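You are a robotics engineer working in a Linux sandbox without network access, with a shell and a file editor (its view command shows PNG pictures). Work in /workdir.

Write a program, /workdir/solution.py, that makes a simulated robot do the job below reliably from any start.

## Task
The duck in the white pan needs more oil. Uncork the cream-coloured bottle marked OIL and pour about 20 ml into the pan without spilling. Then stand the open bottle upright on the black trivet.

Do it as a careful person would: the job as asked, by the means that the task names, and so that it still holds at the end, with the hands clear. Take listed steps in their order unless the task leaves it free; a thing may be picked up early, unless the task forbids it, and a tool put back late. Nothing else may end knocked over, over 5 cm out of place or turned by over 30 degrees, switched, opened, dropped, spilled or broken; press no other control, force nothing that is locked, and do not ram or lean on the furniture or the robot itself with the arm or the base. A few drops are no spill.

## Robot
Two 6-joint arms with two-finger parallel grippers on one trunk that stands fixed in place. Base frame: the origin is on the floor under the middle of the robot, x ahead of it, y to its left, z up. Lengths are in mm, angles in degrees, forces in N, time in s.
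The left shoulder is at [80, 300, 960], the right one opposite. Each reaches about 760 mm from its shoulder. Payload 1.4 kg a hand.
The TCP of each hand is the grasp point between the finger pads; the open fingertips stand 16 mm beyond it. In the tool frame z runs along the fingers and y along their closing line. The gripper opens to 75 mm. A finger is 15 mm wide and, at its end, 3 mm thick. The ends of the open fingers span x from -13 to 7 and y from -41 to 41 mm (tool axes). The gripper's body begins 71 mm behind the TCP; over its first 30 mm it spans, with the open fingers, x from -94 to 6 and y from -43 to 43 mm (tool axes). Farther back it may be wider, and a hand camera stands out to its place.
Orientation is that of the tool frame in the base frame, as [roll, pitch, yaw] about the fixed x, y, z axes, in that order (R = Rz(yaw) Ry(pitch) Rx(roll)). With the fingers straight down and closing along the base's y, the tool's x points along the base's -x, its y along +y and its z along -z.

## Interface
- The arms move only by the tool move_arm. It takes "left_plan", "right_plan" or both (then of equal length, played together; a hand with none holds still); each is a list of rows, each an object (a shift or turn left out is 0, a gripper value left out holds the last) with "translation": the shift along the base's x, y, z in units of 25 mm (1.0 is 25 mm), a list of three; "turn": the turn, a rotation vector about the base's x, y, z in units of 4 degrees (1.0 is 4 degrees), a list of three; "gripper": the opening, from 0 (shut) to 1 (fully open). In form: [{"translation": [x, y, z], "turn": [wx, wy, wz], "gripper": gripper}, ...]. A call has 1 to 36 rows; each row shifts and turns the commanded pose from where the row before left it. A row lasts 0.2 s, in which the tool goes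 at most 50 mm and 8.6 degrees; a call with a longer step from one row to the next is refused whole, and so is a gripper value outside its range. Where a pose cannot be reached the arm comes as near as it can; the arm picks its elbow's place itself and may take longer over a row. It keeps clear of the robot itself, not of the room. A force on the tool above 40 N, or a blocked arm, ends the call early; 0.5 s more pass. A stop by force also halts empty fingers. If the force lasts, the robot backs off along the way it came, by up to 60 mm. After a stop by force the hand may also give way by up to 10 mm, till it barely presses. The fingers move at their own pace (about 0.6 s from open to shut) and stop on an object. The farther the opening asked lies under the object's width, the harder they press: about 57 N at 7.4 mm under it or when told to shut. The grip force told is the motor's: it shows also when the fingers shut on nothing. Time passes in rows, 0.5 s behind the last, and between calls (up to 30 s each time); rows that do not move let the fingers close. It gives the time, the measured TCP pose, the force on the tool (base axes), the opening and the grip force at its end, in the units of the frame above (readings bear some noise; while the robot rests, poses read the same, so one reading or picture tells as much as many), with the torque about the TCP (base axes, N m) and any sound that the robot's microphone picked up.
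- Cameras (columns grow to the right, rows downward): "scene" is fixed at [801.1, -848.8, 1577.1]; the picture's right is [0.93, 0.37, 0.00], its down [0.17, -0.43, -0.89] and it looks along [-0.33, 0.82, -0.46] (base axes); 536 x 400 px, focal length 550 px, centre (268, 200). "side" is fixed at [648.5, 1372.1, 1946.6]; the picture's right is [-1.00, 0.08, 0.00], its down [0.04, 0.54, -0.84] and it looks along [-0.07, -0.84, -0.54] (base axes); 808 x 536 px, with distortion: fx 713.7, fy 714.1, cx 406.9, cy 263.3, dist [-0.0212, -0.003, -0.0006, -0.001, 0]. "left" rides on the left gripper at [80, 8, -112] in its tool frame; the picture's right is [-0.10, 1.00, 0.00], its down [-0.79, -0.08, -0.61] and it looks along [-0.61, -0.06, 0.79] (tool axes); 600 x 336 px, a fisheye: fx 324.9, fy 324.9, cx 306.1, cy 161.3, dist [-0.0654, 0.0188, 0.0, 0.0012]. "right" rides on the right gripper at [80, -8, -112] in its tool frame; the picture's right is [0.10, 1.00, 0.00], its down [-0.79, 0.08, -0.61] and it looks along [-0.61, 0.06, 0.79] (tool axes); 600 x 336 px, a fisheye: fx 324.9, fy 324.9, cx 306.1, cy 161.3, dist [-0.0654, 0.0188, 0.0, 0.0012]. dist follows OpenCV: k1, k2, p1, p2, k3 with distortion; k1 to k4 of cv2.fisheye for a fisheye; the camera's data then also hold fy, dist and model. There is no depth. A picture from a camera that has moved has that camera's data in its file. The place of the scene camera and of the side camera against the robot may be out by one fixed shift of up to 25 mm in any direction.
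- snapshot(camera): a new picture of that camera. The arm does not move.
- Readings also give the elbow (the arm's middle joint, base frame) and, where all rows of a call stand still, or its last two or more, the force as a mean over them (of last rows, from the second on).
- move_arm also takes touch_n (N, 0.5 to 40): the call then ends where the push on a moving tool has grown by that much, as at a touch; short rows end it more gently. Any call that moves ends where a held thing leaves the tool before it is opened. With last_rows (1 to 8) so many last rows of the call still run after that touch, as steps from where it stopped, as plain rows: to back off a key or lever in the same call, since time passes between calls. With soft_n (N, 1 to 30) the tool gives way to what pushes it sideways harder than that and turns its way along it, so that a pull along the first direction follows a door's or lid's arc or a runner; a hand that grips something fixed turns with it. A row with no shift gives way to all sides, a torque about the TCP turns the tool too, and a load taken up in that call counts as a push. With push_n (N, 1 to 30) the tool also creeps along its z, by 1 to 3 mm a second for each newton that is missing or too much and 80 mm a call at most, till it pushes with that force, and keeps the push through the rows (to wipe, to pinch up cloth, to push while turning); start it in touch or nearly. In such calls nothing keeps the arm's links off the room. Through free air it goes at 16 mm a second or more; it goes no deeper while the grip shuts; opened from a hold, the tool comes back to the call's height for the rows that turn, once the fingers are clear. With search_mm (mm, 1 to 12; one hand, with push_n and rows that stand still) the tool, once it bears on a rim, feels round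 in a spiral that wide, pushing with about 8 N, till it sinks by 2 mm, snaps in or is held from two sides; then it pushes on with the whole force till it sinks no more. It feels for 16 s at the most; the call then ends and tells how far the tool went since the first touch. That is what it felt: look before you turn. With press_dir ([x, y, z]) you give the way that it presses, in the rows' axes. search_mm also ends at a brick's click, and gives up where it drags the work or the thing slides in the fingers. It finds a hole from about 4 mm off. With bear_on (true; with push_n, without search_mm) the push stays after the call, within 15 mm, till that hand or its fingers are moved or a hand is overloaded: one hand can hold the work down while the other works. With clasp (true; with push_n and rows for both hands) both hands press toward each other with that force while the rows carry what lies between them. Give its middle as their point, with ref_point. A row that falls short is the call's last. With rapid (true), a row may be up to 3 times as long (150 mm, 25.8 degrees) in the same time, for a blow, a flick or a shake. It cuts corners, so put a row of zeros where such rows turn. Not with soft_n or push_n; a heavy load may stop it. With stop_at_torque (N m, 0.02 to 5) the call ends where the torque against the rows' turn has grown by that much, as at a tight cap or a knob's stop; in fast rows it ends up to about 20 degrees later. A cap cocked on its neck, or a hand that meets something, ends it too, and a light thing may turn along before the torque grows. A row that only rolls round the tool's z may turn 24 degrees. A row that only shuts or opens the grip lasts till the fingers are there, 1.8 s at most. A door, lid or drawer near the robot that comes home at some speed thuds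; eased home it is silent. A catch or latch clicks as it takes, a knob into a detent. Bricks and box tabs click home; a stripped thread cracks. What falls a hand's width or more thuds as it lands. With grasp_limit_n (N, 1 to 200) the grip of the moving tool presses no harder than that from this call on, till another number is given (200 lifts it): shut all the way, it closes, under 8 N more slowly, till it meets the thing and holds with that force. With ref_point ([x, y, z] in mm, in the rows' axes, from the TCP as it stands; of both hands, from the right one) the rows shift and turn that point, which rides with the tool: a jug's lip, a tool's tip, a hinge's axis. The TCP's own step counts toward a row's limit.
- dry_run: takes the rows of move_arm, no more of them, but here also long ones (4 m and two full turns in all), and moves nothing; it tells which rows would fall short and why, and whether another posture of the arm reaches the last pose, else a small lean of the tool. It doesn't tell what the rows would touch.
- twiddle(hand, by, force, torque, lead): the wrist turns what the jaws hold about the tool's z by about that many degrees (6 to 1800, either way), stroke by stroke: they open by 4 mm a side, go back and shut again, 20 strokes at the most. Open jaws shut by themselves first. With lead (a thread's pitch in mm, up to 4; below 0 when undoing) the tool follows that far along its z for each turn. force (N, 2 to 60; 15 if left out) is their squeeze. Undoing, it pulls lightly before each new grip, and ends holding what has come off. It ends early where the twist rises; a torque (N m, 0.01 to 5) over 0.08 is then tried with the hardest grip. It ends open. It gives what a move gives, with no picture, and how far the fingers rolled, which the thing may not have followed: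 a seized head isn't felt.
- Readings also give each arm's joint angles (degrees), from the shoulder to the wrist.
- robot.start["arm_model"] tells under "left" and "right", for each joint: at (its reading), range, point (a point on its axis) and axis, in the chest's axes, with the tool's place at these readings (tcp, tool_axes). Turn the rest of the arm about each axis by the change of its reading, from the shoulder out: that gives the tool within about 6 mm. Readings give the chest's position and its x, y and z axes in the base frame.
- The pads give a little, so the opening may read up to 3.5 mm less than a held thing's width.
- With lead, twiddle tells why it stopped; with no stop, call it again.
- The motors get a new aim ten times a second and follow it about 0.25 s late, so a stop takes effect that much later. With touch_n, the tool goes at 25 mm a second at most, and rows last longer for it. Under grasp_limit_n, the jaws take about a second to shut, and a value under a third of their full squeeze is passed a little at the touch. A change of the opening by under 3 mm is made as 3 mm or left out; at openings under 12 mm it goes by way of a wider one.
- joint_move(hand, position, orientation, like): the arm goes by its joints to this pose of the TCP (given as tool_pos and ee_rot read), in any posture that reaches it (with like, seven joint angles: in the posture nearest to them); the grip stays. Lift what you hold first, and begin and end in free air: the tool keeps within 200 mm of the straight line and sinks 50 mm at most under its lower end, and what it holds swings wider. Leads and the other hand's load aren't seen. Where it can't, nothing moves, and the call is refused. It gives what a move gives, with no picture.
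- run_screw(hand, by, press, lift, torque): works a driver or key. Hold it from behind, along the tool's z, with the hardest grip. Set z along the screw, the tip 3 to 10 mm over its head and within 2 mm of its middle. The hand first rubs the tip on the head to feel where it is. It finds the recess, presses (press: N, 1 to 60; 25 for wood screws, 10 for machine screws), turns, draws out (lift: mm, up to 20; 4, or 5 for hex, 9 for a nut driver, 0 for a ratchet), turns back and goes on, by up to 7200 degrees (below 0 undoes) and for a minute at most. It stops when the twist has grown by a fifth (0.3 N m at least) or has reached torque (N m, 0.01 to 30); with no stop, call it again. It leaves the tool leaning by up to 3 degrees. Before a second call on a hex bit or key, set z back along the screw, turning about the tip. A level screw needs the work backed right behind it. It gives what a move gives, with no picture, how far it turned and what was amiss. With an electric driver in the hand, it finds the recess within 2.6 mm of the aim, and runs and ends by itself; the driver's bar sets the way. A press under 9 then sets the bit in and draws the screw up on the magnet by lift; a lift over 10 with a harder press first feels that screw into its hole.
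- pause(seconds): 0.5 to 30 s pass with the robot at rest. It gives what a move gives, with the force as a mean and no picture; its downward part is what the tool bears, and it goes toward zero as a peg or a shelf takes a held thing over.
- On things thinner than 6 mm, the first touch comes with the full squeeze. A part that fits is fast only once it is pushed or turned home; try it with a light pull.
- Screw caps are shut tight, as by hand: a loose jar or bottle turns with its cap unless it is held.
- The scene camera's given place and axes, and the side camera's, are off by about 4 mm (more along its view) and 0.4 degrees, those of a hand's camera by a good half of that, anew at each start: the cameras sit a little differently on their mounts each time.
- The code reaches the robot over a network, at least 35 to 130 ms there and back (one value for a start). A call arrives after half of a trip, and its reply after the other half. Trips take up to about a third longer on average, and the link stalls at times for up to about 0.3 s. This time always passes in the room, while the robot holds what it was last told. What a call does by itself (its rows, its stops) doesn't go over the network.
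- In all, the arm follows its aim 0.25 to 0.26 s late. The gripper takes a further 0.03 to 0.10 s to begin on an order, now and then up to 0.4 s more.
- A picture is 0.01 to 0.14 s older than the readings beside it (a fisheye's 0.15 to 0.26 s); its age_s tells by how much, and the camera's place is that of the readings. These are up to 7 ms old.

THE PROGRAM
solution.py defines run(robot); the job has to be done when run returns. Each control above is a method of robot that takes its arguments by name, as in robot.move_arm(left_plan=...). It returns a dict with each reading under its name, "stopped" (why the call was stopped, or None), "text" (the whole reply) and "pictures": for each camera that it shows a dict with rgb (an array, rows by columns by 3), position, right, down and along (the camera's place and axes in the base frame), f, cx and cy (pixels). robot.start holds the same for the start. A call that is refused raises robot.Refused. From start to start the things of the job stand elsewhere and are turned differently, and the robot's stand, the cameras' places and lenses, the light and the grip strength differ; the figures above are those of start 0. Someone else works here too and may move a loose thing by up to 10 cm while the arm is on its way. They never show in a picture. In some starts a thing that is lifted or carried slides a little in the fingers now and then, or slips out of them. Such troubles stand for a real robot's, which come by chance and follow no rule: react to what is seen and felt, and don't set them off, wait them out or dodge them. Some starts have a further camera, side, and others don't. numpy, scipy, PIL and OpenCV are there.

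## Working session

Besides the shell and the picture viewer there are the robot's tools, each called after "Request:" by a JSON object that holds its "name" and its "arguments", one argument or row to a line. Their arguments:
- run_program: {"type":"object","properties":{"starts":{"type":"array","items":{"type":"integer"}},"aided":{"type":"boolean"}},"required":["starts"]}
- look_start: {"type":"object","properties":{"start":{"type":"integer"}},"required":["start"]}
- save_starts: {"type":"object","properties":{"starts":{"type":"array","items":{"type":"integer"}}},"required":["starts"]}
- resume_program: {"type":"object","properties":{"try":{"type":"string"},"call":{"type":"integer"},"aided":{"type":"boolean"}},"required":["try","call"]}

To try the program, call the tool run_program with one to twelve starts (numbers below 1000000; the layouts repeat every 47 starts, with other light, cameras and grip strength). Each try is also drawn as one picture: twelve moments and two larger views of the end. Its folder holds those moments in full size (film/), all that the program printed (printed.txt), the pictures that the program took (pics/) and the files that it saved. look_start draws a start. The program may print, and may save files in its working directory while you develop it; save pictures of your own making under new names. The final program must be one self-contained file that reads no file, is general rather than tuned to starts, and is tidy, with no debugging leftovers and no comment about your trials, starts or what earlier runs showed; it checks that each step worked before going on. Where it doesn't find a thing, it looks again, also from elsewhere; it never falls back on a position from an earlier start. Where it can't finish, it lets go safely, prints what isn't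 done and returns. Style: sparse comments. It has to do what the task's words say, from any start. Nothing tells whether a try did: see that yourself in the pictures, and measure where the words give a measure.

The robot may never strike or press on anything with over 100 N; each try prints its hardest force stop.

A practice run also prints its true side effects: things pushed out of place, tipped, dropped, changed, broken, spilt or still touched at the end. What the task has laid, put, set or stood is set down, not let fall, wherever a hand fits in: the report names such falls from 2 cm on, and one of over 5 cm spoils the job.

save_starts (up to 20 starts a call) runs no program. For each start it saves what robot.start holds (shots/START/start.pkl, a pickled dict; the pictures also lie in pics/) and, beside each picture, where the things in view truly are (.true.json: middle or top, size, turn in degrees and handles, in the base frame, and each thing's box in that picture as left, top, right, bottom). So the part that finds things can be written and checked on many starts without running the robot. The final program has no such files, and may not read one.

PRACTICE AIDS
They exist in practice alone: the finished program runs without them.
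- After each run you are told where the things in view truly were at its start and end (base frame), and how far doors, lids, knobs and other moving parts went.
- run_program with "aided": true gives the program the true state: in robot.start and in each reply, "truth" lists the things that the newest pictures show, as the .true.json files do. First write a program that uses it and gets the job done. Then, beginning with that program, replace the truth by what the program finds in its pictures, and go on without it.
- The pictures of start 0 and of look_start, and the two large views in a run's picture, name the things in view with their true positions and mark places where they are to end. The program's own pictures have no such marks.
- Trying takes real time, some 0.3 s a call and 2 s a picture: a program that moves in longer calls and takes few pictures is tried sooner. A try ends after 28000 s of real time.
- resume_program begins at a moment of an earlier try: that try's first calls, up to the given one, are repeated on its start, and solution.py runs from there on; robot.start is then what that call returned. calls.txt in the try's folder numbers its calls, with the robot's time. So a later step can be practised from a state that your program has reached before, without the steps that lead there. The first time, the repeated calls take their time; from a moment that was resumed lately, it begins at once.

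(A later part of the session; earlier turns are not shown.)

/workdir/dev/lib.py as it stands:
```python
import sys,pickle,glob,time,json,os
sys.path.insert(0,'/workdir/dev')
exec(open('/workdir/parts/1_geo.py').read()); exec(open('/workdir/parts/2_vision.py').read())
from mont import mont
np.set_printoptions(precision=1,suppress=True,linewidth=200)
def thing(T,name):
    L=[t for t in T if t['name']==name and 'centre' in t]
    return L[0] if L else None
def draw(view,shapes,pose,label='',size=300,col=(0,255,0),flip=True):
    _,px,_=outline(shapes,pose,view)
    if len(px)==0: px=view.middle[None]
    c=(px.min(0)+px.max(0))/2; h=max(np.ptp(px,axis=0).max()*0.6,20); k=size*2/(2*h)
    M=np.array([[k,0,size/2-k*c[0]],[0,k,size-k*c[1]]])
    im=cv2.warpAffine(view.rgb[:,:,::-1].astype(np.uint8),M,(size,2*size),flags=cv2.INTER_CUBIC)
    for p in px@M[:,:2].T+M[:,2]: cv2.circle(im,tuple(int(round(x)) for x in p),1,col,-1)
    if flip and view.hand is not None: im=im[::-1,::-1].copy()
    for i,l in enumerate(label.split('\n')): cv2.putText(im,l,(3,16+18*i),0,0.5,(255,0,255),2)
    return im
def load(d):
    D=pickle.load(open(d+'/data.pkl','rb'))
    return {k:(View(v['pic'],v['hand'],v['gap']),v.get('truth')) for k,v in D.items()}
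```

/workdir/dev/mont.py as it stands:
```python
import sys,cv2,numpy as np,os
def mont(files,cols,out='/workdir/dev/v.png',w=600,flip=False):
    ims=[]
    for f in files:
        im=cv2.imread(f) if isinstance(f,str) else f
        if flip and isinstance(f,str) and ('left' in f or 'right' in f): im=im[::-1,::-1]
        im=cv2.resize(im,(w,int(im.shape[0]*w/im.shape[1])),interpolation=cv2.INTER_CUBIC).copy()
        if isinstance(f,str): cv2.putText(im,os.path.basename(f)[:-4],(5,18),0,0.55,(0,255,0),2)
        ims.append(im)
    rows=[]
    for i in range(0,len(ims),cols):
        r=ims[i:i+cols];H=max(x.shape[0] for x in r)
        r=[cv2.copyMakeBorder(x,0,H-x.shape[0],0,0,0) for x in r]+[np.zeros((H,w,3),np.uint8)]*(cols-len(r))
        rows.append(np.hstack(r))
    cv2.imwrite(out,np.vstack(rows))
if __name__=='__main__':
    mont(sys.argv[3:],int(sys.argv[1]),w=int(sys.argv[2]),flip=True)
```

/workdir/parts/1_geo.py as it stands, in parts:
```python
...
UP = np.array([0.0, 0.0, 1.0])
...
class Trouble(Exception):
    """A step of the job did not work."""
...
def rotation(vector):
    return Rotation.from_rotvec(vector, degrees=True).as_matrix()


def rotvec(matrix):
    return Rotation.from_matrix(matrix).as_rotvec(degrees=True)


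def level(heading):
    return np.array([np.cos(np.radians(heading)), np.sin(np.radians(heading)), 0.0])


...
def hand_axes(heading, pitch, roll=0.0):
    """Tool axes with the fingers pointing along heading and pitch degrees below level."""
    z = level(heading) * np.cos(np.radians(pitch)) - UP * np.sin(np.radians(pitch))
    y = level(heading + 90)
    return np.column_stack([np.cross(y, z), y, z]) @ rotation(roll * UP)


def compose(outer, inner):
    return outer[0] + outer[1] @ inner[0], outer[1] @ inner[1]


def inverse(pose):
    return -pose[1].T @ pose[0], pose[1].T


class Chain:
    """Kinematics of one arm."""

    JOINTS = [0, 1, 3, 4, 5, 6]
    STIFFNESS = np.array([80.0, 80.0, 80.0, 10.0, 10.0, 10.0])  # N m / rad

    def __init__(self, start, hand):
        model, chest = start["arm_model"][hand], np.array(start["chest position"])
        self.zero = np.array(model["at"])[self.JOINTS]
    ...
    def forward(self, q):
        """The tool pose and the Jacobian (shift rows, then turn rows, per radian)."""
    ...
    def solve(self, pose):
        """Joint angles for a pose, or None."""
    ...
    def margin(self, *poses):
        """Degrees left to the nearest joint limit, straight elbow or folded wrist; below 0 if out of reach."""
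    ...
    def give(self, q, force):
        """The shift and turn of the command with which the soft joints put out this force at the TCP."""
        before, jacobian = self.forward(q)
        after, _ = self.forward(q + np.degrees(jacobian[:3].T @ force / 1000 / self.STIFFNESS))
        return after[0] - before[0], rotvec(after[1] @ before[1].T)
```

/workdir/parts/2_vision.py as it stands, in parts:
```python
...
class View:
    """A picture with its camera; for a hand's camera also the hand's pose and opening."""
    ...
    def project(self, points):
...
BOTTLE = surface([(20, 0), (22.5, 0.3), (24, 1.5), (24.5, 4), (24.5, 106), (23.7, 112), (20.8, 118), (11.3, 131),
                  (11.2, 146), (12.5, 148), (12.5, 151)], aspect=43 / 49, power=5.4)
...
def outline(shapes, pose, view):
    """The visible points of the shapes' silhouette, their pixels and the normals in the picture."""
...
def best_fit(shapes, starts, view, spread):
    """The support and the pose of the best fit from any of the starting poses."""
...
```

View /workdir/dev/v.png

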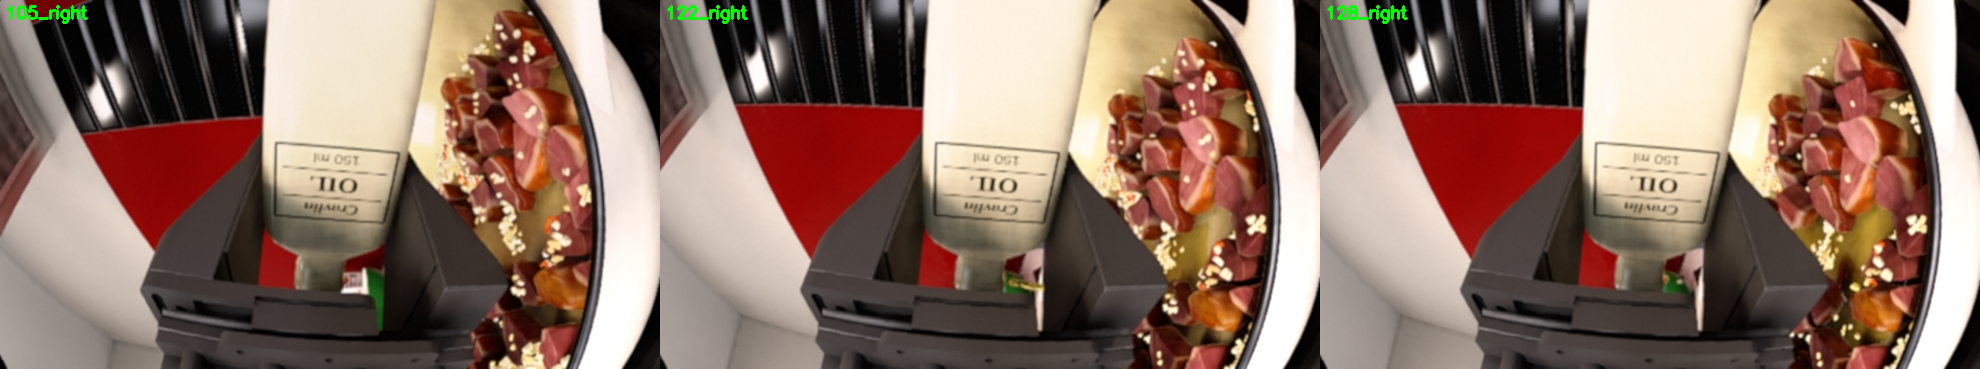

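```bash
cd /workdir; grep -h -i heard runs/*/calls.txt runs/*/printed.txt | sort | uniq -c | head; cat runs/012_start1/pics/122_right.json | tr -d '\n ' | cut -c1-600; echo; cat > dev/t6.py <<'E'
from lib import *
def pv(f,gap=42.6):
    j=json.load(open(f+'.json')); j['rgb']=cv2.imread(f+'.png')[:,:,::-1]
    cam=np.array([j[k] for k in ('right','down','along')]); tool=np.array([[.1,1,0],[-.79,.08,-.61],[-.61,.06,.79]])
    R=Rotation.from_matrix(cam.T@Rotation.from_matrix(tool).as_matrix()).as_matrix()
    return View(j,(np.array(j['position'])-R@[80,-8,-112],R),gap)
ims=[]
for n in ('105','122','128'):
    v=pv(f'runs/012_start1/pics/{n}_right')
    held=inverse((88*UP,hand_axes(0,15)))
    g=compose(v.hand,held)
    st=[(g[0]+dz*g[1][:,2],g[1]) for dz in range(-12,13,4)]
    sc,p=best_fit([BOTTLE],st,v,[8,3,8,2,6,2])
    h=compose(inverse(v.hand),p); lip=h[0]+152*h[1][:,2]
    print(n,sc,'lip',lip,'axis',h[1][:,2]*100)
    im=v.rgb[:,:,::-1].astype(np.uint8).copy(); im=cv2.resize(im,None,fx=3,fy=3,interpolation=cv2.INTER_CUBIC)
    for q in outline([BOTTLE],p,v)[1]: cv2.circle(im,tuple(int(x) for x in q*3+1),1,(0,255,0),-1)
    L=p[0]+152*p[1][:,2]
    for k in range(10,120,5): cv2.circle(im,tuple(int(x) for x in v.project(L-k*UP)*3+1),1,(255,0,255),-1)
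    ims.append(im[500:,700:])
mont(ims,2,w=1000)
E
python dev/t6.py
```

```text
      1    ! None ['heard: pop']
{"position":[649.5,-286.7,1037.3],"right":[0.0151,-0.0819,-0.9965],"down":[-0.7417,0.6673,-0.0662],"along":[0.6704,0.7402,-0.0507],"f":324.9,"cx":306.1,"cy":161.3,"fy":324.9,"dist":[-0.0654,0.0188,0.0,0.0012],"model":"fisheye","age_s":0.178}

105 0.3779373096332389 lip [-52.4  -3.7 -17.3] axis [-98.4  -3.  -17.5]
122 0.3818147899178475 lip [-51.5  -3.4 -17.8] axis [-98.2  -2.8 -18.4]
128 0.3767548811889877 lip [-52.7  -3.6 -17.1] axis [-98.1  -3.4 -19. ]
```

View /workdir/dev/v.png

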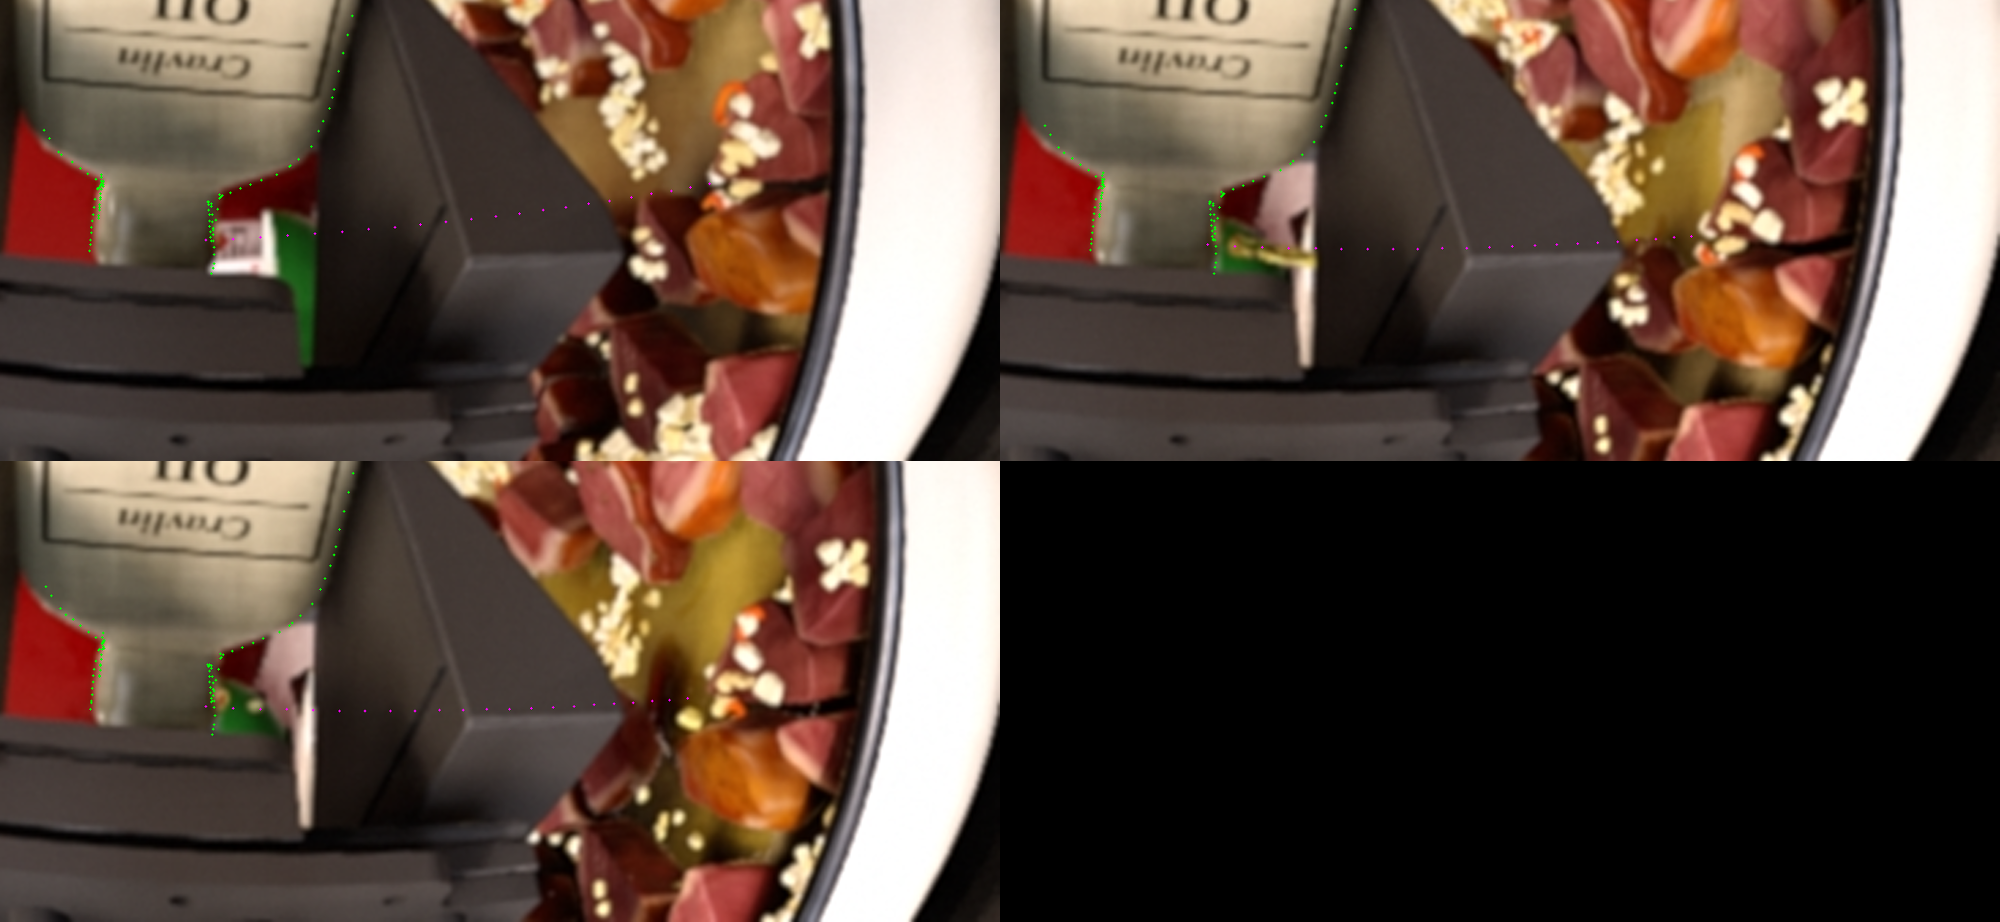

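```bash
cd /workdir; cat > dev/t7.py <<'E'
from lib import *
D=load('runs/013_start3'); v=D['A'][0]
def ray(v,px):
    d=(np.array(px)-v.middle)/v.focal; r=np.linalg.norm(d); a=r
    for _ in range(10): a=r/np.polyval([v.dist[3],v.dist[2],v.dist[1],v.dist[0],1],a*a)
    return (np.r_[np.sin(a)*d/r,np.cos(a)]@v.axes)@v.hand[1]
eye=(v.eye-v.hand[0])@v.hand[1]; print(eye,v.gap)
g=gaussian_filter(v.rgb[...,0],.6)
im=cv2.resize(v.rgb[:,:,::-1].astype(np.uint8),None,fx=3,fy=3,interpolation=cv2.INTER_CUBIC)
for row in range(130,290,10):
    du=np.gradient(g[row]); a=180+np.argmax(du[180:260]); b=340+np.argmin(du[340:420])
    ra,rb=ray(v,(a,row)),ray(v,(b,row)); pa=eye+ra*(-37.5-eye[1])/ra[1]; pb=eye+rb*(37.5-eye[1])/rb[1]
    print(row,a,b,pa,pb,((pa+pb)/2)[[0,2]])
    for u in (a,b): cv2.circle(im,(3*u+1,3*row+1),3,(0,255,0),-1)
cv2.imwrite('dev/v.png',im)
for p in (0,5,8,10,15):
  for L in (50,55,60,64,68):
    h=inverse(((152-L)*UP,hand_axes(0,p))); lip=h[0]+152*h[1][:,2]
    print(p,L,lip[[0,2]],[v.project(v.hand[0]+v.hand[1]@(lip+[0,y,0])) for y in (12,21)])
E
python dev/t7.py
```

```text
[  78.6   -8.4 -111.6] 75.1
130 199 379 [ 22.7 -37.5 -26.7] [-4.4 37.5 27.6] [9.2 0.4]
140 190 376 [ 25.2 -37.5 -36.1] [-11.1  37.5  28.3] [ 7.  -3.9]
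150 222 375 [ -6.1 -37.5   2.2] [-15.7  37.5  25.7] [-10.9  13.9]
160 227 375 [-18.2 -37.5  10.7] [-19.1  37.5  21.3] [-18.7  16. ]
170 219 375 [-11.  -37.5  -5.8] [-22.3  37.5  16.9] [-16.7   5.6]
180 218 374 [-14.  -37.5  -9.1] [-26.7  37.5  14. ] [-20.3   2.5]
190 240 374 [-66.6 -37.5  41.4] [-29.7  37.5   9.6] [-48.2  25.5]
200 216 375 [-19.5 -37.5 -15.8] [-31.3  37.5   3.8] [-25.4  -6. ]
210 220 375 [-30.3 -37.5 -11.5] [-34.1  37.5  -0.6] [-32.2  -6. ]
220 250 374 [-140.4  -37.5   81.1] [-38.2  37.5  -3.8] [-89.3  38.7]
230 230 374 [-62.2 -37.5   3.3] [-40.8  37.5  -8.3] [-51.5  -2.5]
240 238 374 [-95.2 -37.5  22.2] [-43.3  37.5 -12.8] [-69.3   4.7]
250 247 374 [-151.2  -37.5   55.1] [-45.7  37.5 -17.3] [-98.5  18.9]
260 192 374 [-10.  -37.5 -54.2] [-48.   37.5 -21.8] [-29. -38.]
270 186 374 [ -6.7 -37.5 -60.5] [-50.3  37.5 -26.4] [-28.5 -43.5]
280 188 373 [-11.1 -37.5 -61.6] [-53.9  37.5 -30.1] [-32.5 -45.8]
0 50 [-50.   0.] [array([320.9, 227.4]), array([337.7, 228.2])]
0 55 [-55.   0.] [array([319.7, 233.3]), array([336.2, 234.2])]
0 60 [-60.   0.] [array([318.5, 239. ]), array([334.7, 239.8])]
0 64 [-64.   0.] [array([317.6, 243.4]), array([333.5, 244.2])]
0 68 [-68.   0.] [array([316.7, 247.6]), array([332.4, 248.4])]
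5 50 [-49.8  -4.4] [array([321.2, 233.4]), array([338.3, 234.3])]
5 55 [-54.8  -4.8] [array([320., 240.]), array([336.8, 240.8])]
5 60 [-59.8  -5.2] [array([318.8, 246.2]), array([335.3, 247. ])]
5 64 [-63.8  -5.6] [array([317.9, 251.1]), array([334.1, 251.8])]
5 68 [-67.7  -5.9] [array([317. , 255.7]), array([333. , 256.4])]
8 50 [-49.5  -7. ] [array([321.4, 237. ]), array([338.8, 237.8])]
8 55 [-54.5  -7.7] [array([320.2, 243.8]), array([337.2, 244.6])]
8 60 [-59.4  -8.4] [array([319. , 250.4]), array([335.8, 251.1])]
8 64 [-63.4  -8.9] [array([318.1, 255.5]), array([334.6, 256.2])]
8 68 [-67.3  -9.5] [array([317.3, 260.4]), array([333.5, 261.1])]
10 50 [-49.2  -8.7] [array([321.6, 239.2]), array([339.1, 240. ])]
10 55 [-54.2  -9.6] [array([320.4, 246.3]), array([337.6, 247.1])]
10 60 [-59.1 -10.4] [array([319.2, 253.2]), array([336.1, 253.9])]
10 64 [-63.  -11.1] [array([318.3, 258.4]), array([334.9, 259.1])]
10 68 [-67.  -11.8] [array([317.4, 263.5]), array([333.8, 264.1])]
15 50 [-48.3 -12.9] [array([322.1, 244.7]), array([340. , 245.4])]
15 55 [-53.1 -14.2] [array([320.9, 252.4]), array([338.5, 253.1])]
15 60 [-58.  -15.5] [array([319.8, 259.7]), array([337. , 260.4])]
15 64 [-61.8 -16.6] [array([318.9, 265.4]), array([335.9, 266.1])]
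15 68 [-65.7 -17.6] [array([318., 271.]), array([334.8, 271.5])]
```

View /workdir/dev/v.png

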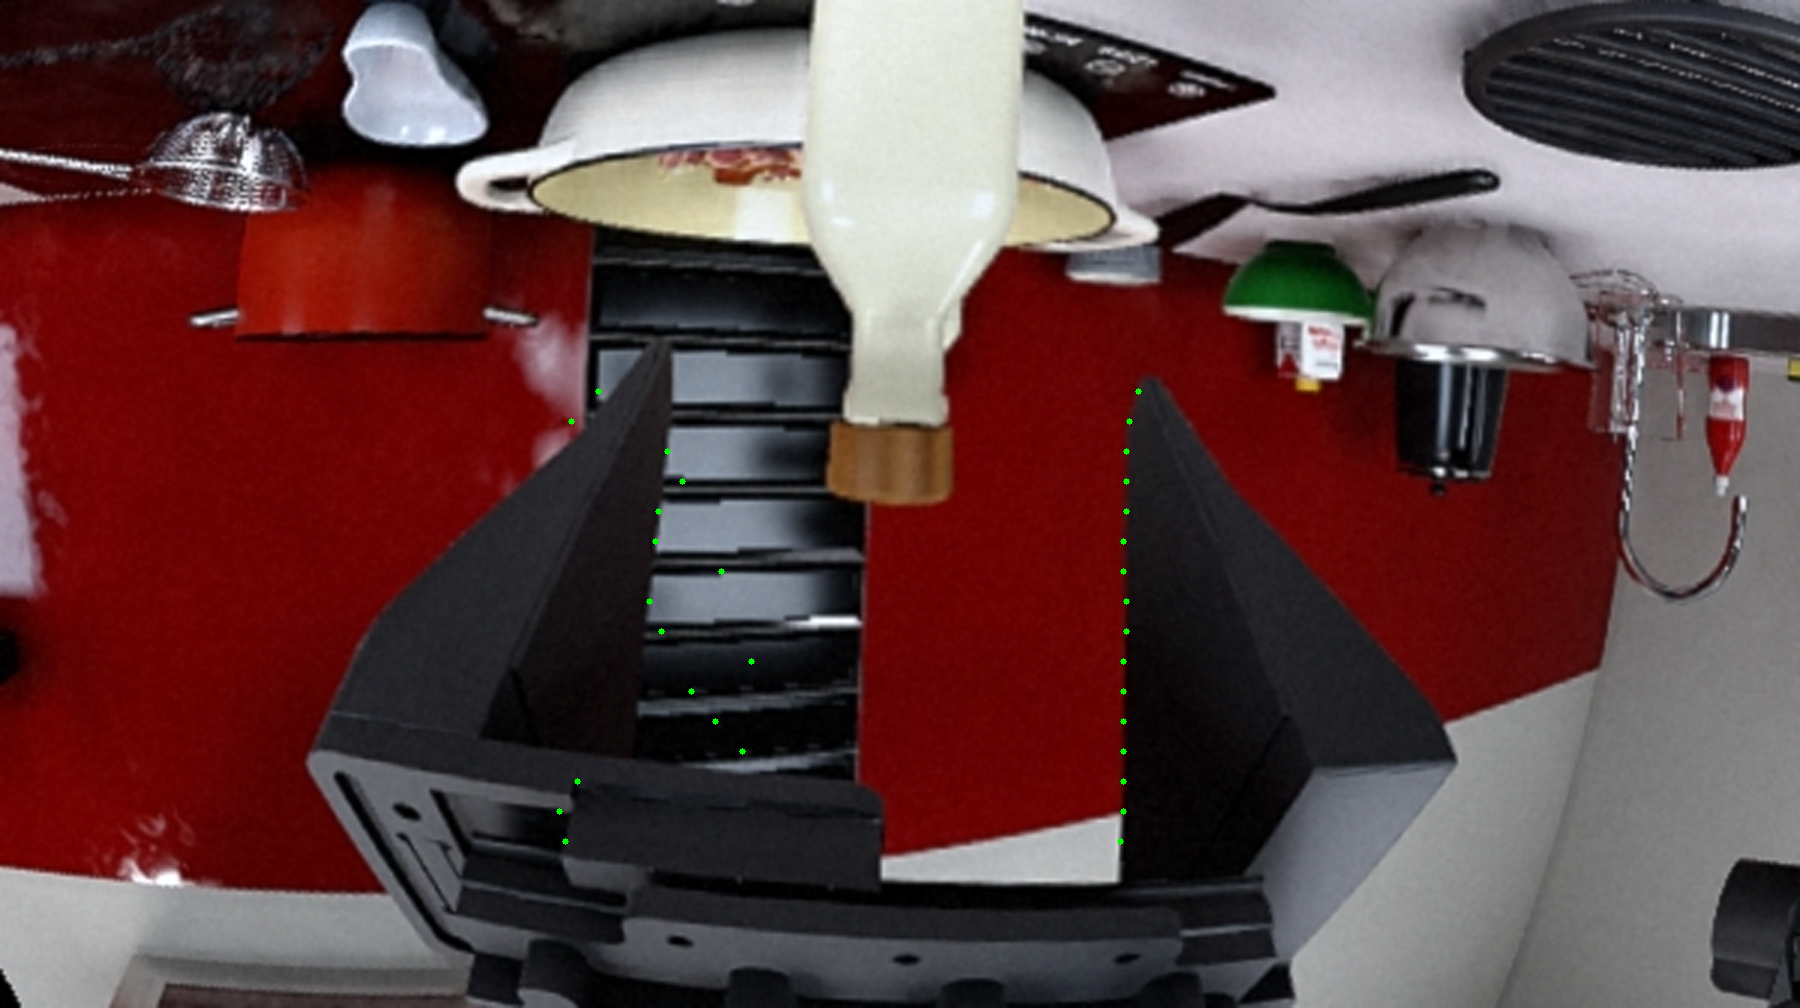

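```bash
cd /workdir; cat > parts/3_motion.py <<'E'
# ---------------------------------------------------------------- motion

class Arms:
    """Moves by the measured pose, so that sag and friction are made up for."""

    def __init__(self, robot):
        self.robot, self.reading = robot, robot.start
        self.chain = {hand: Chain(robot.start, hand) for hand in ("left", "right")}

    def pose(self, hand):
        return (np.array(self.reading[hand + "_tool_pos"]),
                Rotation.from_euler("xyz", self.reading[hand + "_ee_rot"], degrees=True).as_matrix())

    def joints(self, hand):
        return np.array(self.reading[hand + "_joint angles"])[Chain.JOINTS]

    def gap(self, hand):
        return self.reading[hand + "_finger_gap"]

    def look(self, camera):
        picture = self.robot.snapshot(camera=camera)["pictures"][camera]
        if camera in self.chain:
            return View(picture, self.pose(camera), self.gap(camera))
        return View(picture)

    def wait(self, seconds):
        self.reading = self.robot.pause(seconds=seconds)

    def follow(self, paths, pace, rest):
        """Play paths (hand: function from 0..1 to a pose) as steps of the command, with a soft start and end."""
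        def steps(path, marks):
            poses = [path(mark) for mark in marks]
            return [difference(a, b) for a, b in zip(poses, poses[1:])]

        size = 8 / pace * max(max(np.linalg.norm(shift) / 40, np.linalg.norm(turn) / 7)
                              for path in paths.values() for shift, turn in steps(path, np.linspace(0, 1, 9)))
        count = 1 if size < 0.35 else int(np.ceil(size + 1.5))
        shares = np.minimum(np.minimum(np.arange(1, count + 1), np.arange(count, 0, -1)), 2.5)
        marks = np.r_[0, np.cumsum(shares) / shares.sum(), np.ones(rest)]
        plans = {hand + "_plan": [{"translation": (shift / 25).tolist(), "turn": (turn / 4).tolist()}
                                  for shift, turn in steps(path, marks)] for hand, path in paths.items()}
        for first in range(0, len(marks) - 1, 36):
            self.reading = self.robot.move_arm(**{key: rows[first:first + 36] for key, rows in plans.items()})
            if self.reading["stopped"]:
                raise Trouble("a move was stopped: %s" % self.reading["stopped"])

    def shift(self, pace=1.0, rest=0, **moves):
        """Shift and turn the commanded poses, hand=(shift, turn)."""
        self.follow({hand: lambda s, move=move: (s * move[0], rotation(s * move[1]))
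                     for hand, move in moves.items()}, pace, rest)

    def go(self, pace=1.0, exact=False, **targets):
        """Move straight to the poses, hand=pose; with exact, correct what is left and come to rest."""
        for attempt in range(4 if exact else 1):
            errors = {hand: difference(self.pose(hand), target) for hand, target in targets.items()}
            if attempt and all(np.linalg.norm(shift) < 3 and np.linalg.norm(turn) < 1 for shift, turn in errors.values()):
                break
            self.shift(pace, rest=int(exact), **errors)
        if exact and any(np.linalg.norm(self.pose(hand)[0] - target[0]) > 15 for hand, target in targets.items()):
            raise Trouble("a hand did not get where it should")

    def swing(self, **targets):
        """Move to the poses by turning the joints evenly, which keeps them off their limits."""
        paths = {}
        for hand, target in targets.items():
            chain, start, end = self.chain[hand], self.joints(hand), self.chain[hand].solve(target)
            if end is None:
                raise Trouble("a pose is out of reach")
            paths[hand] = lambda s, chain=chain, start=start, end=end: chain.forward(start + s * (end - start))[0]
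        self.follow(paths, 1.0, 1)

    def load(self, hand, force):
        return self.chain[hand].give(self.joints(hand), force)

    def grip(self, hand, opening):
        self.reading = self.robot.move_arm(**{hand + "_plan": [{"gripper": opening / 75}, {"translation": [0, 0, 0]}]})
        return self.gap(hand)

    def lower(self, hand, depth):
        """Go down in small steps till the hand no longer follows."""
        start, axes = self.pose(hand)
        heights = [start[2]]
        while start[2] - heights[-1] < depth:
            shift, turn = difference(self.pose(hand), (start, axes))
            self.shift(**{hand: (np.r_[0.7 * shift[:2], -6], 0.7 * turn)})
            heights.append(self.pose(hand)[0][2])
            if len(heights) > 4 and heights[-4] - heights[-1] < 6:
                return
        raise Trouble("nothing was met on the way down")


E
python - <<'E'
import re
s=open('parts/1_geo.py').read()
s=s.replace('''class Chain:''','''def difference(start, end):
    return end[0] - start[0], rotvec(end[1] @ start[1].T)


def apart(a, b):
    return np.linalg.norm((a - b)[:2])


class Chain:''')
s=s.replace("return after[0] - before[0], rotvec(after[1] @ before[1].T)","return difference(before, after)")
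open('parts/1_geo.py','w').write(s)
E
cat > dev/t8.py <<'E'
from lib import *
rows=[]
for i in range(40):
    Ts=[json.load(open(f'shots/{i}/pics/000_{c}.true.json')) for c in ('scene','side')]
    T=sum(((T if isinstance(T,list) else T['things']) for T in Ts),[])
    b,t,p=[thing(T,n) for n in ('oil bottle','trivet','shallow casserole pan')]
    rows.append(b['centre'][:2]+[b['yaw']]+t['centre'][:2]+p['centre'][:2])
rows=np.array(rows,float); np.save('dev/layouts.npy',rows)
for i,r in enumerate(rows): print(i,r,'r bottle %.0f trivet %.0f pan %.0f'%tuple(np.hypot(r[k]-60,r[k+1]+300) for k in (0,3,5)))
st=pickle.load(open('shots/0/start.pkl','rb')); L,R=Chain(st,'left'),Chain(st,'right')
for S in ([375,0,1190],[400,0,1190],[430,0,1190],[430,0,1160],[430,-30,1190],[460,0,1190]):
  for hr,hl,tilt in ((87,-75,18),(80,-75,18),(80,-75,10),(75,-75,12),(75,-80,12)):
    S=np.array(S,float); Tl=rotation(tilt*level(hr+90)); u=Tl[:,2]
    pr=(S-62*u,Tl@hand_axes(hr,10)); pl=(S,Tl@hand_axes(hl,48)); pl2=(S-80*(Tl@level(hl))+10*u,pl[1])
    gr=R.give(R.solve(pr),-10*u); gl=L.give(L.solve(pl),10*u)
    print(S,hr,hl,tilt,'margins %.0f %.0f %.0f'%(R.margin(pr),L.margin(pl),L.margin(pl2)),'cmd20 %.0f %.0f'%(R.margin((pr[0]+2*gr[0],rotation(2*gr[1])@pr[1])),L.margin((pl[0]+2*gl[0],rotation(2*gl[1])@pl[1]))),'give',gr[0],gr[1],gl[0],gl[1])
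E
python dev/t8.py
```

```text
0 [ 420. -154.   37.  430.  206.  770.  -60.] r bottle 388 trivet 627 pan 749
1 [ 414. -125.  -96.  418.  130.  770. -110.] r bottle 395 trivet 560 pan 735
2 [441. -26. 151. 417. 137. 770. -60.] r bottle 469 trivet 564 pan 749
3 [ 480. -133.   20.  421.  147.  770.  -60.] r bottle 452 trivet 575 pan 749
4 [451. -75.  77. 476. 121. 770.  40.] r bottle 451 trivet 592 pan 787
5 [ 514. -132.   63.  460.   27.  770.  -60.] r bottle 484 trivet 517 pan 749
6 [ 397. -158.  -64.  426.   28.  770.  -60.] r bottle 366 trivet 491 pan 749
7 [ 422. -183.   53.  482.   28.  820. -210.] r bottle 380 trivet 534 pan 765
8 [489. -33. -16. 444. 206. 770.  40.] r bottle 505 trivet 635 pan 787
9 [ 518. -304.   63.  471.   93.  820. -210.] r bottle 458 trivet 569 pan 765
10 [ 514. -119.   45.  430.   80.  770.  -60.] r bottle 489 trivet 530 pan 749
11 [ 402. -116.  -17.  435.   53.  770. -160.] r bottle 388 trivet 515 pan 724
12 [ 441. -158.  -95.  456.  154.  770.  -60.] r bottle 407 trivet 602 pan 749
13 [ 420. -153.  134.  429.   84.  770. -160.] r bottle 389 trivet 533 pan 724
14 [ 543. -238. -144.  429.  104.  770. -160.] r bottle 487 trivet 547 pan 724
15 [ 439. -269.  136.  453.  -52.  820. -210.] r bottle 380 trivet 465 pan 765
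16 [502. -92. 103. 438.  88. 770. -60.] r bottle 488 trivet 542 pan 749
17 [ 417. -194.   -1.  423.  123.  770. -160.] r bottle 372 trivet 557 pan 724
18 [ 389. -152.  -60.  436.   58.  770.  -60.] r bottle 361 trivet 519 pan 749
19 [534. -78. 120. 422. 168. 770. -10.] r bottle 523 trivet 592 pan 767
20 [ 399. -190. -111.  448.  140.  770. -160.] r bottle 356 trivet 587 pan 724
21 [ 454.  -85.   40.  462.  125.  770. -110.] r bottle 449 trivet 585 pan 735
22 [ 476. -212.   -6.  463.   90.  770. -110.] r bottle 425 trivet 561 pan 735
23 [ 395. -173.  -65.  422.   42.  770. -110.] r bottle 358 trivet 498 pan 735
24 [ 545.  -41.  -32.  470.  125.  770. -160.] r bottle 550 trivet 591 pan 724
25 [422. -93. 178. 409. 249. 770. -10.] r bottle 417 trivet 651 pan 767
26 [ 416. -114.  -34.  461.  170.  770.  -60.] r bottle 402 trivet 618 pan 749
27 [528. -40.   3. 457. 184. 770. -60.] r bottle 535 trivet 626 pan 749
28 [455. 108.  43. 438. 283. 770. -10.] r bottle 568 trivet 695 pan 767
29 [566. -47. -76. 419. 148. 770. -10.] r bottle 566 trivet 574 pan 767
30 [ 386. -197.    5.  421.   18.  770. -160.] r bottle 342 trivet 481 pan 724
31 [ 501. -173.   82.  472.   -9.  820. -210.] r bottle 459 trivet 504 pan 765
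32 [ 437. -170.  -99.  459.   35.  770. -160.] r bottle 399 trivet 521 pan 724
33 [ 429. -200.   85.  490.  -19.  820. -210.] r bottle 382 trivet 514 pan 765
34 [ 393. -119.  109.  419.  214.  770.  -60.] r bottle 379 trivet 627 pan 749
35 [ 408.  -40. -123.  445.  139.  770.  -60.] r bottle 434 trivet 584 pan 749
36 [ 426. -131.   23.  450.  193.  770.  -60.] r bottle 403 trivet 629 pan 749
37 [486. -66. 179. 422. 216. 770. -60.] r bottle 486 trivet 630 pan 749
38 [ 573. -110.   11.  478.   61.  770.  -60.] r bottle 547 trivet 552 pan 749
39 [ 507. -112.  134.  469.   82.  770.  -60.] r bottle 485 trivet 560 pan 749
[ 375.    0. 1190.] 87 -75 18 margins 30 22 22 cmd20 24 17 give [ -6.9 -23.3 -52. ] [-9.7  9.2 -4.1] [ 1.9  0.3 51.7] [-6.6 -9.  -0.7]
[ 375.    0. 1190.] 80 -75 18 margins 36 18 19 cmd20 29 13 give [-13.2 -24.1 -56.6] [-9.7 11.  -3.6] [ 2.8  0.5 49.7] [-6.5 -8.9 -0.6]
[ 375.    0. 1190.] 80 -75 10 margins 32 -6 6 cmd20 39 -10 give [-12.4 -18.1 -62.6] [-8.8 12.1 -3.2] [ 1.8 -3.4 47.3] [-7.2 -8.3 -1. ]
[ 375.    0. 1190.] 75 -75 12 margins 38 -2 7 cmd20 44 -6 give [-16.5 -20.6 -65.5] [-9.3 12.7 -2.9] [ 2.4 -2.4 47.1] [-6.9 -8.4 -0.9]Traceback (most recent call last):
  File "/workdir/dev/t8.py", line 15, in <module>
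    gr=R.give(R.solve(pr),-10*u); gl=L.give(L.solve(pl),10*u)
                                     ~~~~~~^^^^^^^^^^^^^^^^^^
  File "<string>", line 125, in give
  File "<string>", line 92, in forward
TypeError: unsupported operand type(s) for -: 'NoneType' and 'float'
```

```bash
cd /workdir; cat > dev/t8.py <<'E'
from lib import *
st=pickle.load(open('shots/0/start.pkl','rb')); L,R=Chain(st,'left'),Chain(st,'right')
for S in ([375,0,1190],[400,0,1190],[430,0,1190],[430,0,1160],[430,-30,1190],[430,-30,1160],[430,30,1170]):
  for hr,hl,tilt in ((87,-75,18),(87,-70,18),(85,-65,15)):
    S=np.array(S,float); Tl=rotation(tilt*level(hr+90)); u=Tl[:,2]
    pr=(S-62*u,Tl@hand_axes(hr,10)); pl=(S,Tl@hand_axes(hl,48)); pl2=(S-80*(Tl@level(hl))+10*u,pl[1])
    if R.solve(pr) is None or L.solve(pl) is None: continue
    gr=R.give(R.solve(pr),-10*u); gl=L.give(L.solve(pl),10*u)
    print(S,hr,hl,tilt,'margins %.0f %.0f %.0f'%(R.margin(pr),L.margin(pl),L.margin(pl2)),'cmd20 %.0f %.0f'%(R.margin((pr[0]+2*gr[0],rotation(2*gr[1])@pr[1])),L.margin((pl[0]+2*gl[0],rotation(2*gl[1])@pl[1]))),'give',gr[0],gr[1],gl[0],gl[1],L.solve(pl))
print('pour reach')
for p in (5,10,15):
  for r in (660,690,720,740):
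    print(p,r,R.margin((R.shoulder*[1,1,0]+r*level(20)+1035*UP,hand_axes(20,p,-90))),R.solve((R.shoulder*[1,1,0]+r*level(20)+1035*UP,hand_axes(20,p,-90))), hand_axes(20,p,-90)[:,0])
E
python dev/t8.py
```

```text
[ 375.    0. 1190.] 87 -75 18 margins 30 22 22 cmd20 24 17 give [ -6.9 -23.3 -52. ] [-9.7  9.2 -4.1] [ 1.9  0.3 51.7] [-6.6 -9.  -0.7] [ 31.3  14.5  54.   62.9  50.4 -23. ]
[ 375.    0. 1190.] 87 -70 18 margins 30 25 26 cmd20 24 20 give [ -6.9 -23.3 -52. ] [-9.7  9.2 -4.1] [ 3.4  0.4 54.1] [-6.7 -9.4 -0.4] [ 32.1  12.7  56.7  60.2  54.2 -17.7]
[ 375.    0. 1190.] 85 -65 15 margins 30 20 24 cmd20 31 15 give [ -8.6 -21.2 -55.4] [-9.3 10.2 -3.9] [ 4.8 -1.  55.1] [-7.1 -9.6 -0.3] [ 33.9  14.7  51.7  64.5  60.2 -14.2]
[ 400.    0. 1190.] 87 -75 18 margins 29 12 20 cmd20 21 7 give [ -5.4 -23.3 -52.7] [-9.5  9.2 -4.1] [ 1.   1.3 51.9] [-6.3 -9.1 -0.7] [ 29.3  21.5  43.9  67.2  48.9 -24.7]
[ 400.    0. 1190.] 87 -70 18 margins 29 16 25 cmd20 21 10 give [ -5.4 -23.3 -52.7] [-9.5  9.2 -4.1] [ 2.6  1.4 54.4] [-6.4 -9.5 -0.4] [ 30.1  19.2  47.6  63.7  52.6 -19.3]
[ 400.    0. 1190.] 85 -65 15 margins 28 10 22 cmd20 29 4 give [ -7.2 -21.  -56.1] [-9.1 10.2 -4. ] [ 4.1  0.  55.3] [-6.8 -9.7 -0.3] [ 31.7  21.6  41.7  68.4  58.6 -15.9]
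[ 430.    0. 1190.] 87 -75 18 margins 28 -15 16 cmd20 17 -1 give [ -3.5 -23.4 -53.7] [-9.4  9.1 -4.2] [-0.5  2.7 50.8] [-5.9 -9.  -0.7] [ 27.2  37.1  16.8  79.9  47.4 -26.7]
[ 430.    0. 1190.] 87 -70 18 margins 28 -2 22 cmd20 17 -9 give [ -3.5 -23.4 -53.7] [-9.4  9.1 -4.2] [ 1.4  2.7 54.2] [-6.1 -9.6 -0.5] [ 27.9  30.2  29.9  71.6  51.  -21.2]
[ 430.    0. 1160.] 87 -75 18 margins 28 16 25 cmd20 25 11 give [ -6.4 -24.6 -54.9] [-9.5  9.3 -4.2] [ 2.8  1.1 54.3] [-6.1 -9.2 -0.7] [ 27.2  24.1  48.   61.8  47.4 -26.7]
[ 430.    0. 1160.] 87 -70 18 margins 28 20 30 cmd20 25 14 give [ -6.4 -24.6 -54.9] [-9.5  9.3 -4.2] [ 4.5  1.1 56.8] [-6.1 -9.8 -0.5] [ 27.9  21.5  52.2  58.   51.  -21.2]
[ 430.    0. 1160.] 85 -65 15 margins 27 15 28 cmd20 34 10 give [ -8.4 -22.2 -58.1] [-9.  10.2 -4.1] [ 5.8 -0.3 58.1] [ -6.5 -10.   -0.4] [ 29.4  23.4  47.2  62.1  56.9 -17.7]
[ 430.  -30. 1160.] 87 -75 18 margins 25 11 30 cmd20 22 4 give [ -5.1 -24.  -51.4] [-9.1  8.6 -4.1] [ 2.9  1.8 58.4] [-6.7 -9.4 -0.6] [ 30.9  28.   42.5  61.1  50.1 -23.3]
[ 430.  -30. 1160.] 87 -70 18 margins 25 15 34 cmd20 22 8 give [ -5.1 -24.  -51.4] [-9.1  8.6 -4.1] [ 4.5  1.8 60.8] [-6.8 -9.8 -0.3] [ 31.6  25.6  46.6  57.7  53.8 -18.1]
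[ 430.  -30. 1160.] 85 -65 15 margins 24 8 31 cmd20 31 1 give [ -7.  -21.5 -54.3] [-8.6  9.6 -4.2] [ 5.7  0.3 61.7] [ -7.2 -10.   -0.2] [ 33.1  28.1  40.3  62.7  59.6 -14.8]
[ 430.   30. 1170.] 87 -75 18 margins 30 14 17 cmd20 24 9 give [ -6.4 -24.9 -58.3] [-9.9  9.7 -4.2] [ 1.5  0.9 49.6] [-5.4 -9.  -0.9] [ 23.2  23.4  45.7  67.6  44.6 -30.6]
[ 430.   30. 1170.] 87 -70 18 margins 30 18 23 cmd20 24 13 give [ -6.4 -24.9 -58.3] [-9.9  9.7 -4.2] [ 3.2  1.  52.1] [-5.4 -9.6 -0.6] [ 23.8  20.6  50.2  63.3  48.  -24.8]
[ 430.   30. 1170.] 85 -65 15 margins 30 14 22 cmd20 33 9 give [ -8.5 -22.7 -62. ] [-9.6 10.7 -4. ] [ 4.8 -0.4 53.6] [-5.8 -9.9 -0.5] [ 25.4  22.   46.   66.6  54.  -21. ]
pour reach
5 660 28.444980632727805 [ 25.1  40.8  87.2 -33.1  95.1 -89.6] [ 0.3 -0.9 -0. ]
5 690 28.419388685491526 [ 24.8  47.3  75.6 -28.   94.8 -89.6] [ 0.3 -0.9 -0. ]
5 720 28.396400192287814 [ 24.5  55.   61.6 -21.5  94.5 -89.6] [ 0.3 -0.9 -0. ]
5 740 17.505476229185206 [ 24.4  61.3  49.5 -15.8  94.4 -89.6] [ 0.3 -0.9 -0. ]
10 660 28.88195187683195 [ 25.1  39.6  84.2 -23.8  95.  -89.1] [ 0.3 -0.9 -0. ]
10 690 28.83152937108686 [ 24.8  46.5  72.3 -18.7  94.7 -89.2] [ 0.3 -0.9 -0. ]
10 720 25.37449363995119 [ 24.5  54.6  57.4 -12.   94.5 -89.2] [ 0.3 -0.9 -0. ]
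10 740 12.007949589133645 [ 24.4  61.7  44.   -5.7  94.3 -89.2] [ 0.3 -0.9 -0. ]
15 660 29.305643650706003 [ 25.   39.2  80.1 -14.2  94.9 -88.7] [ 0.3 -0.9 -0. ]
15 690 29.23146695732288 [ 24.8  46.5  67.5  -8.9  94.6 -88.8] [ 0.3 -0.9 -0. ]
15 720 19.14911053261548 [ 24.5  55.5  51.1  -1.6  94.3 -88.8] [ 0.3 -0.9 -0. ]
15 740 1.8687779004695457 [ 24.3  64.5  33.9   6.6  94.2 -88.9] [ 0.3 -0.9 -0. ]
```

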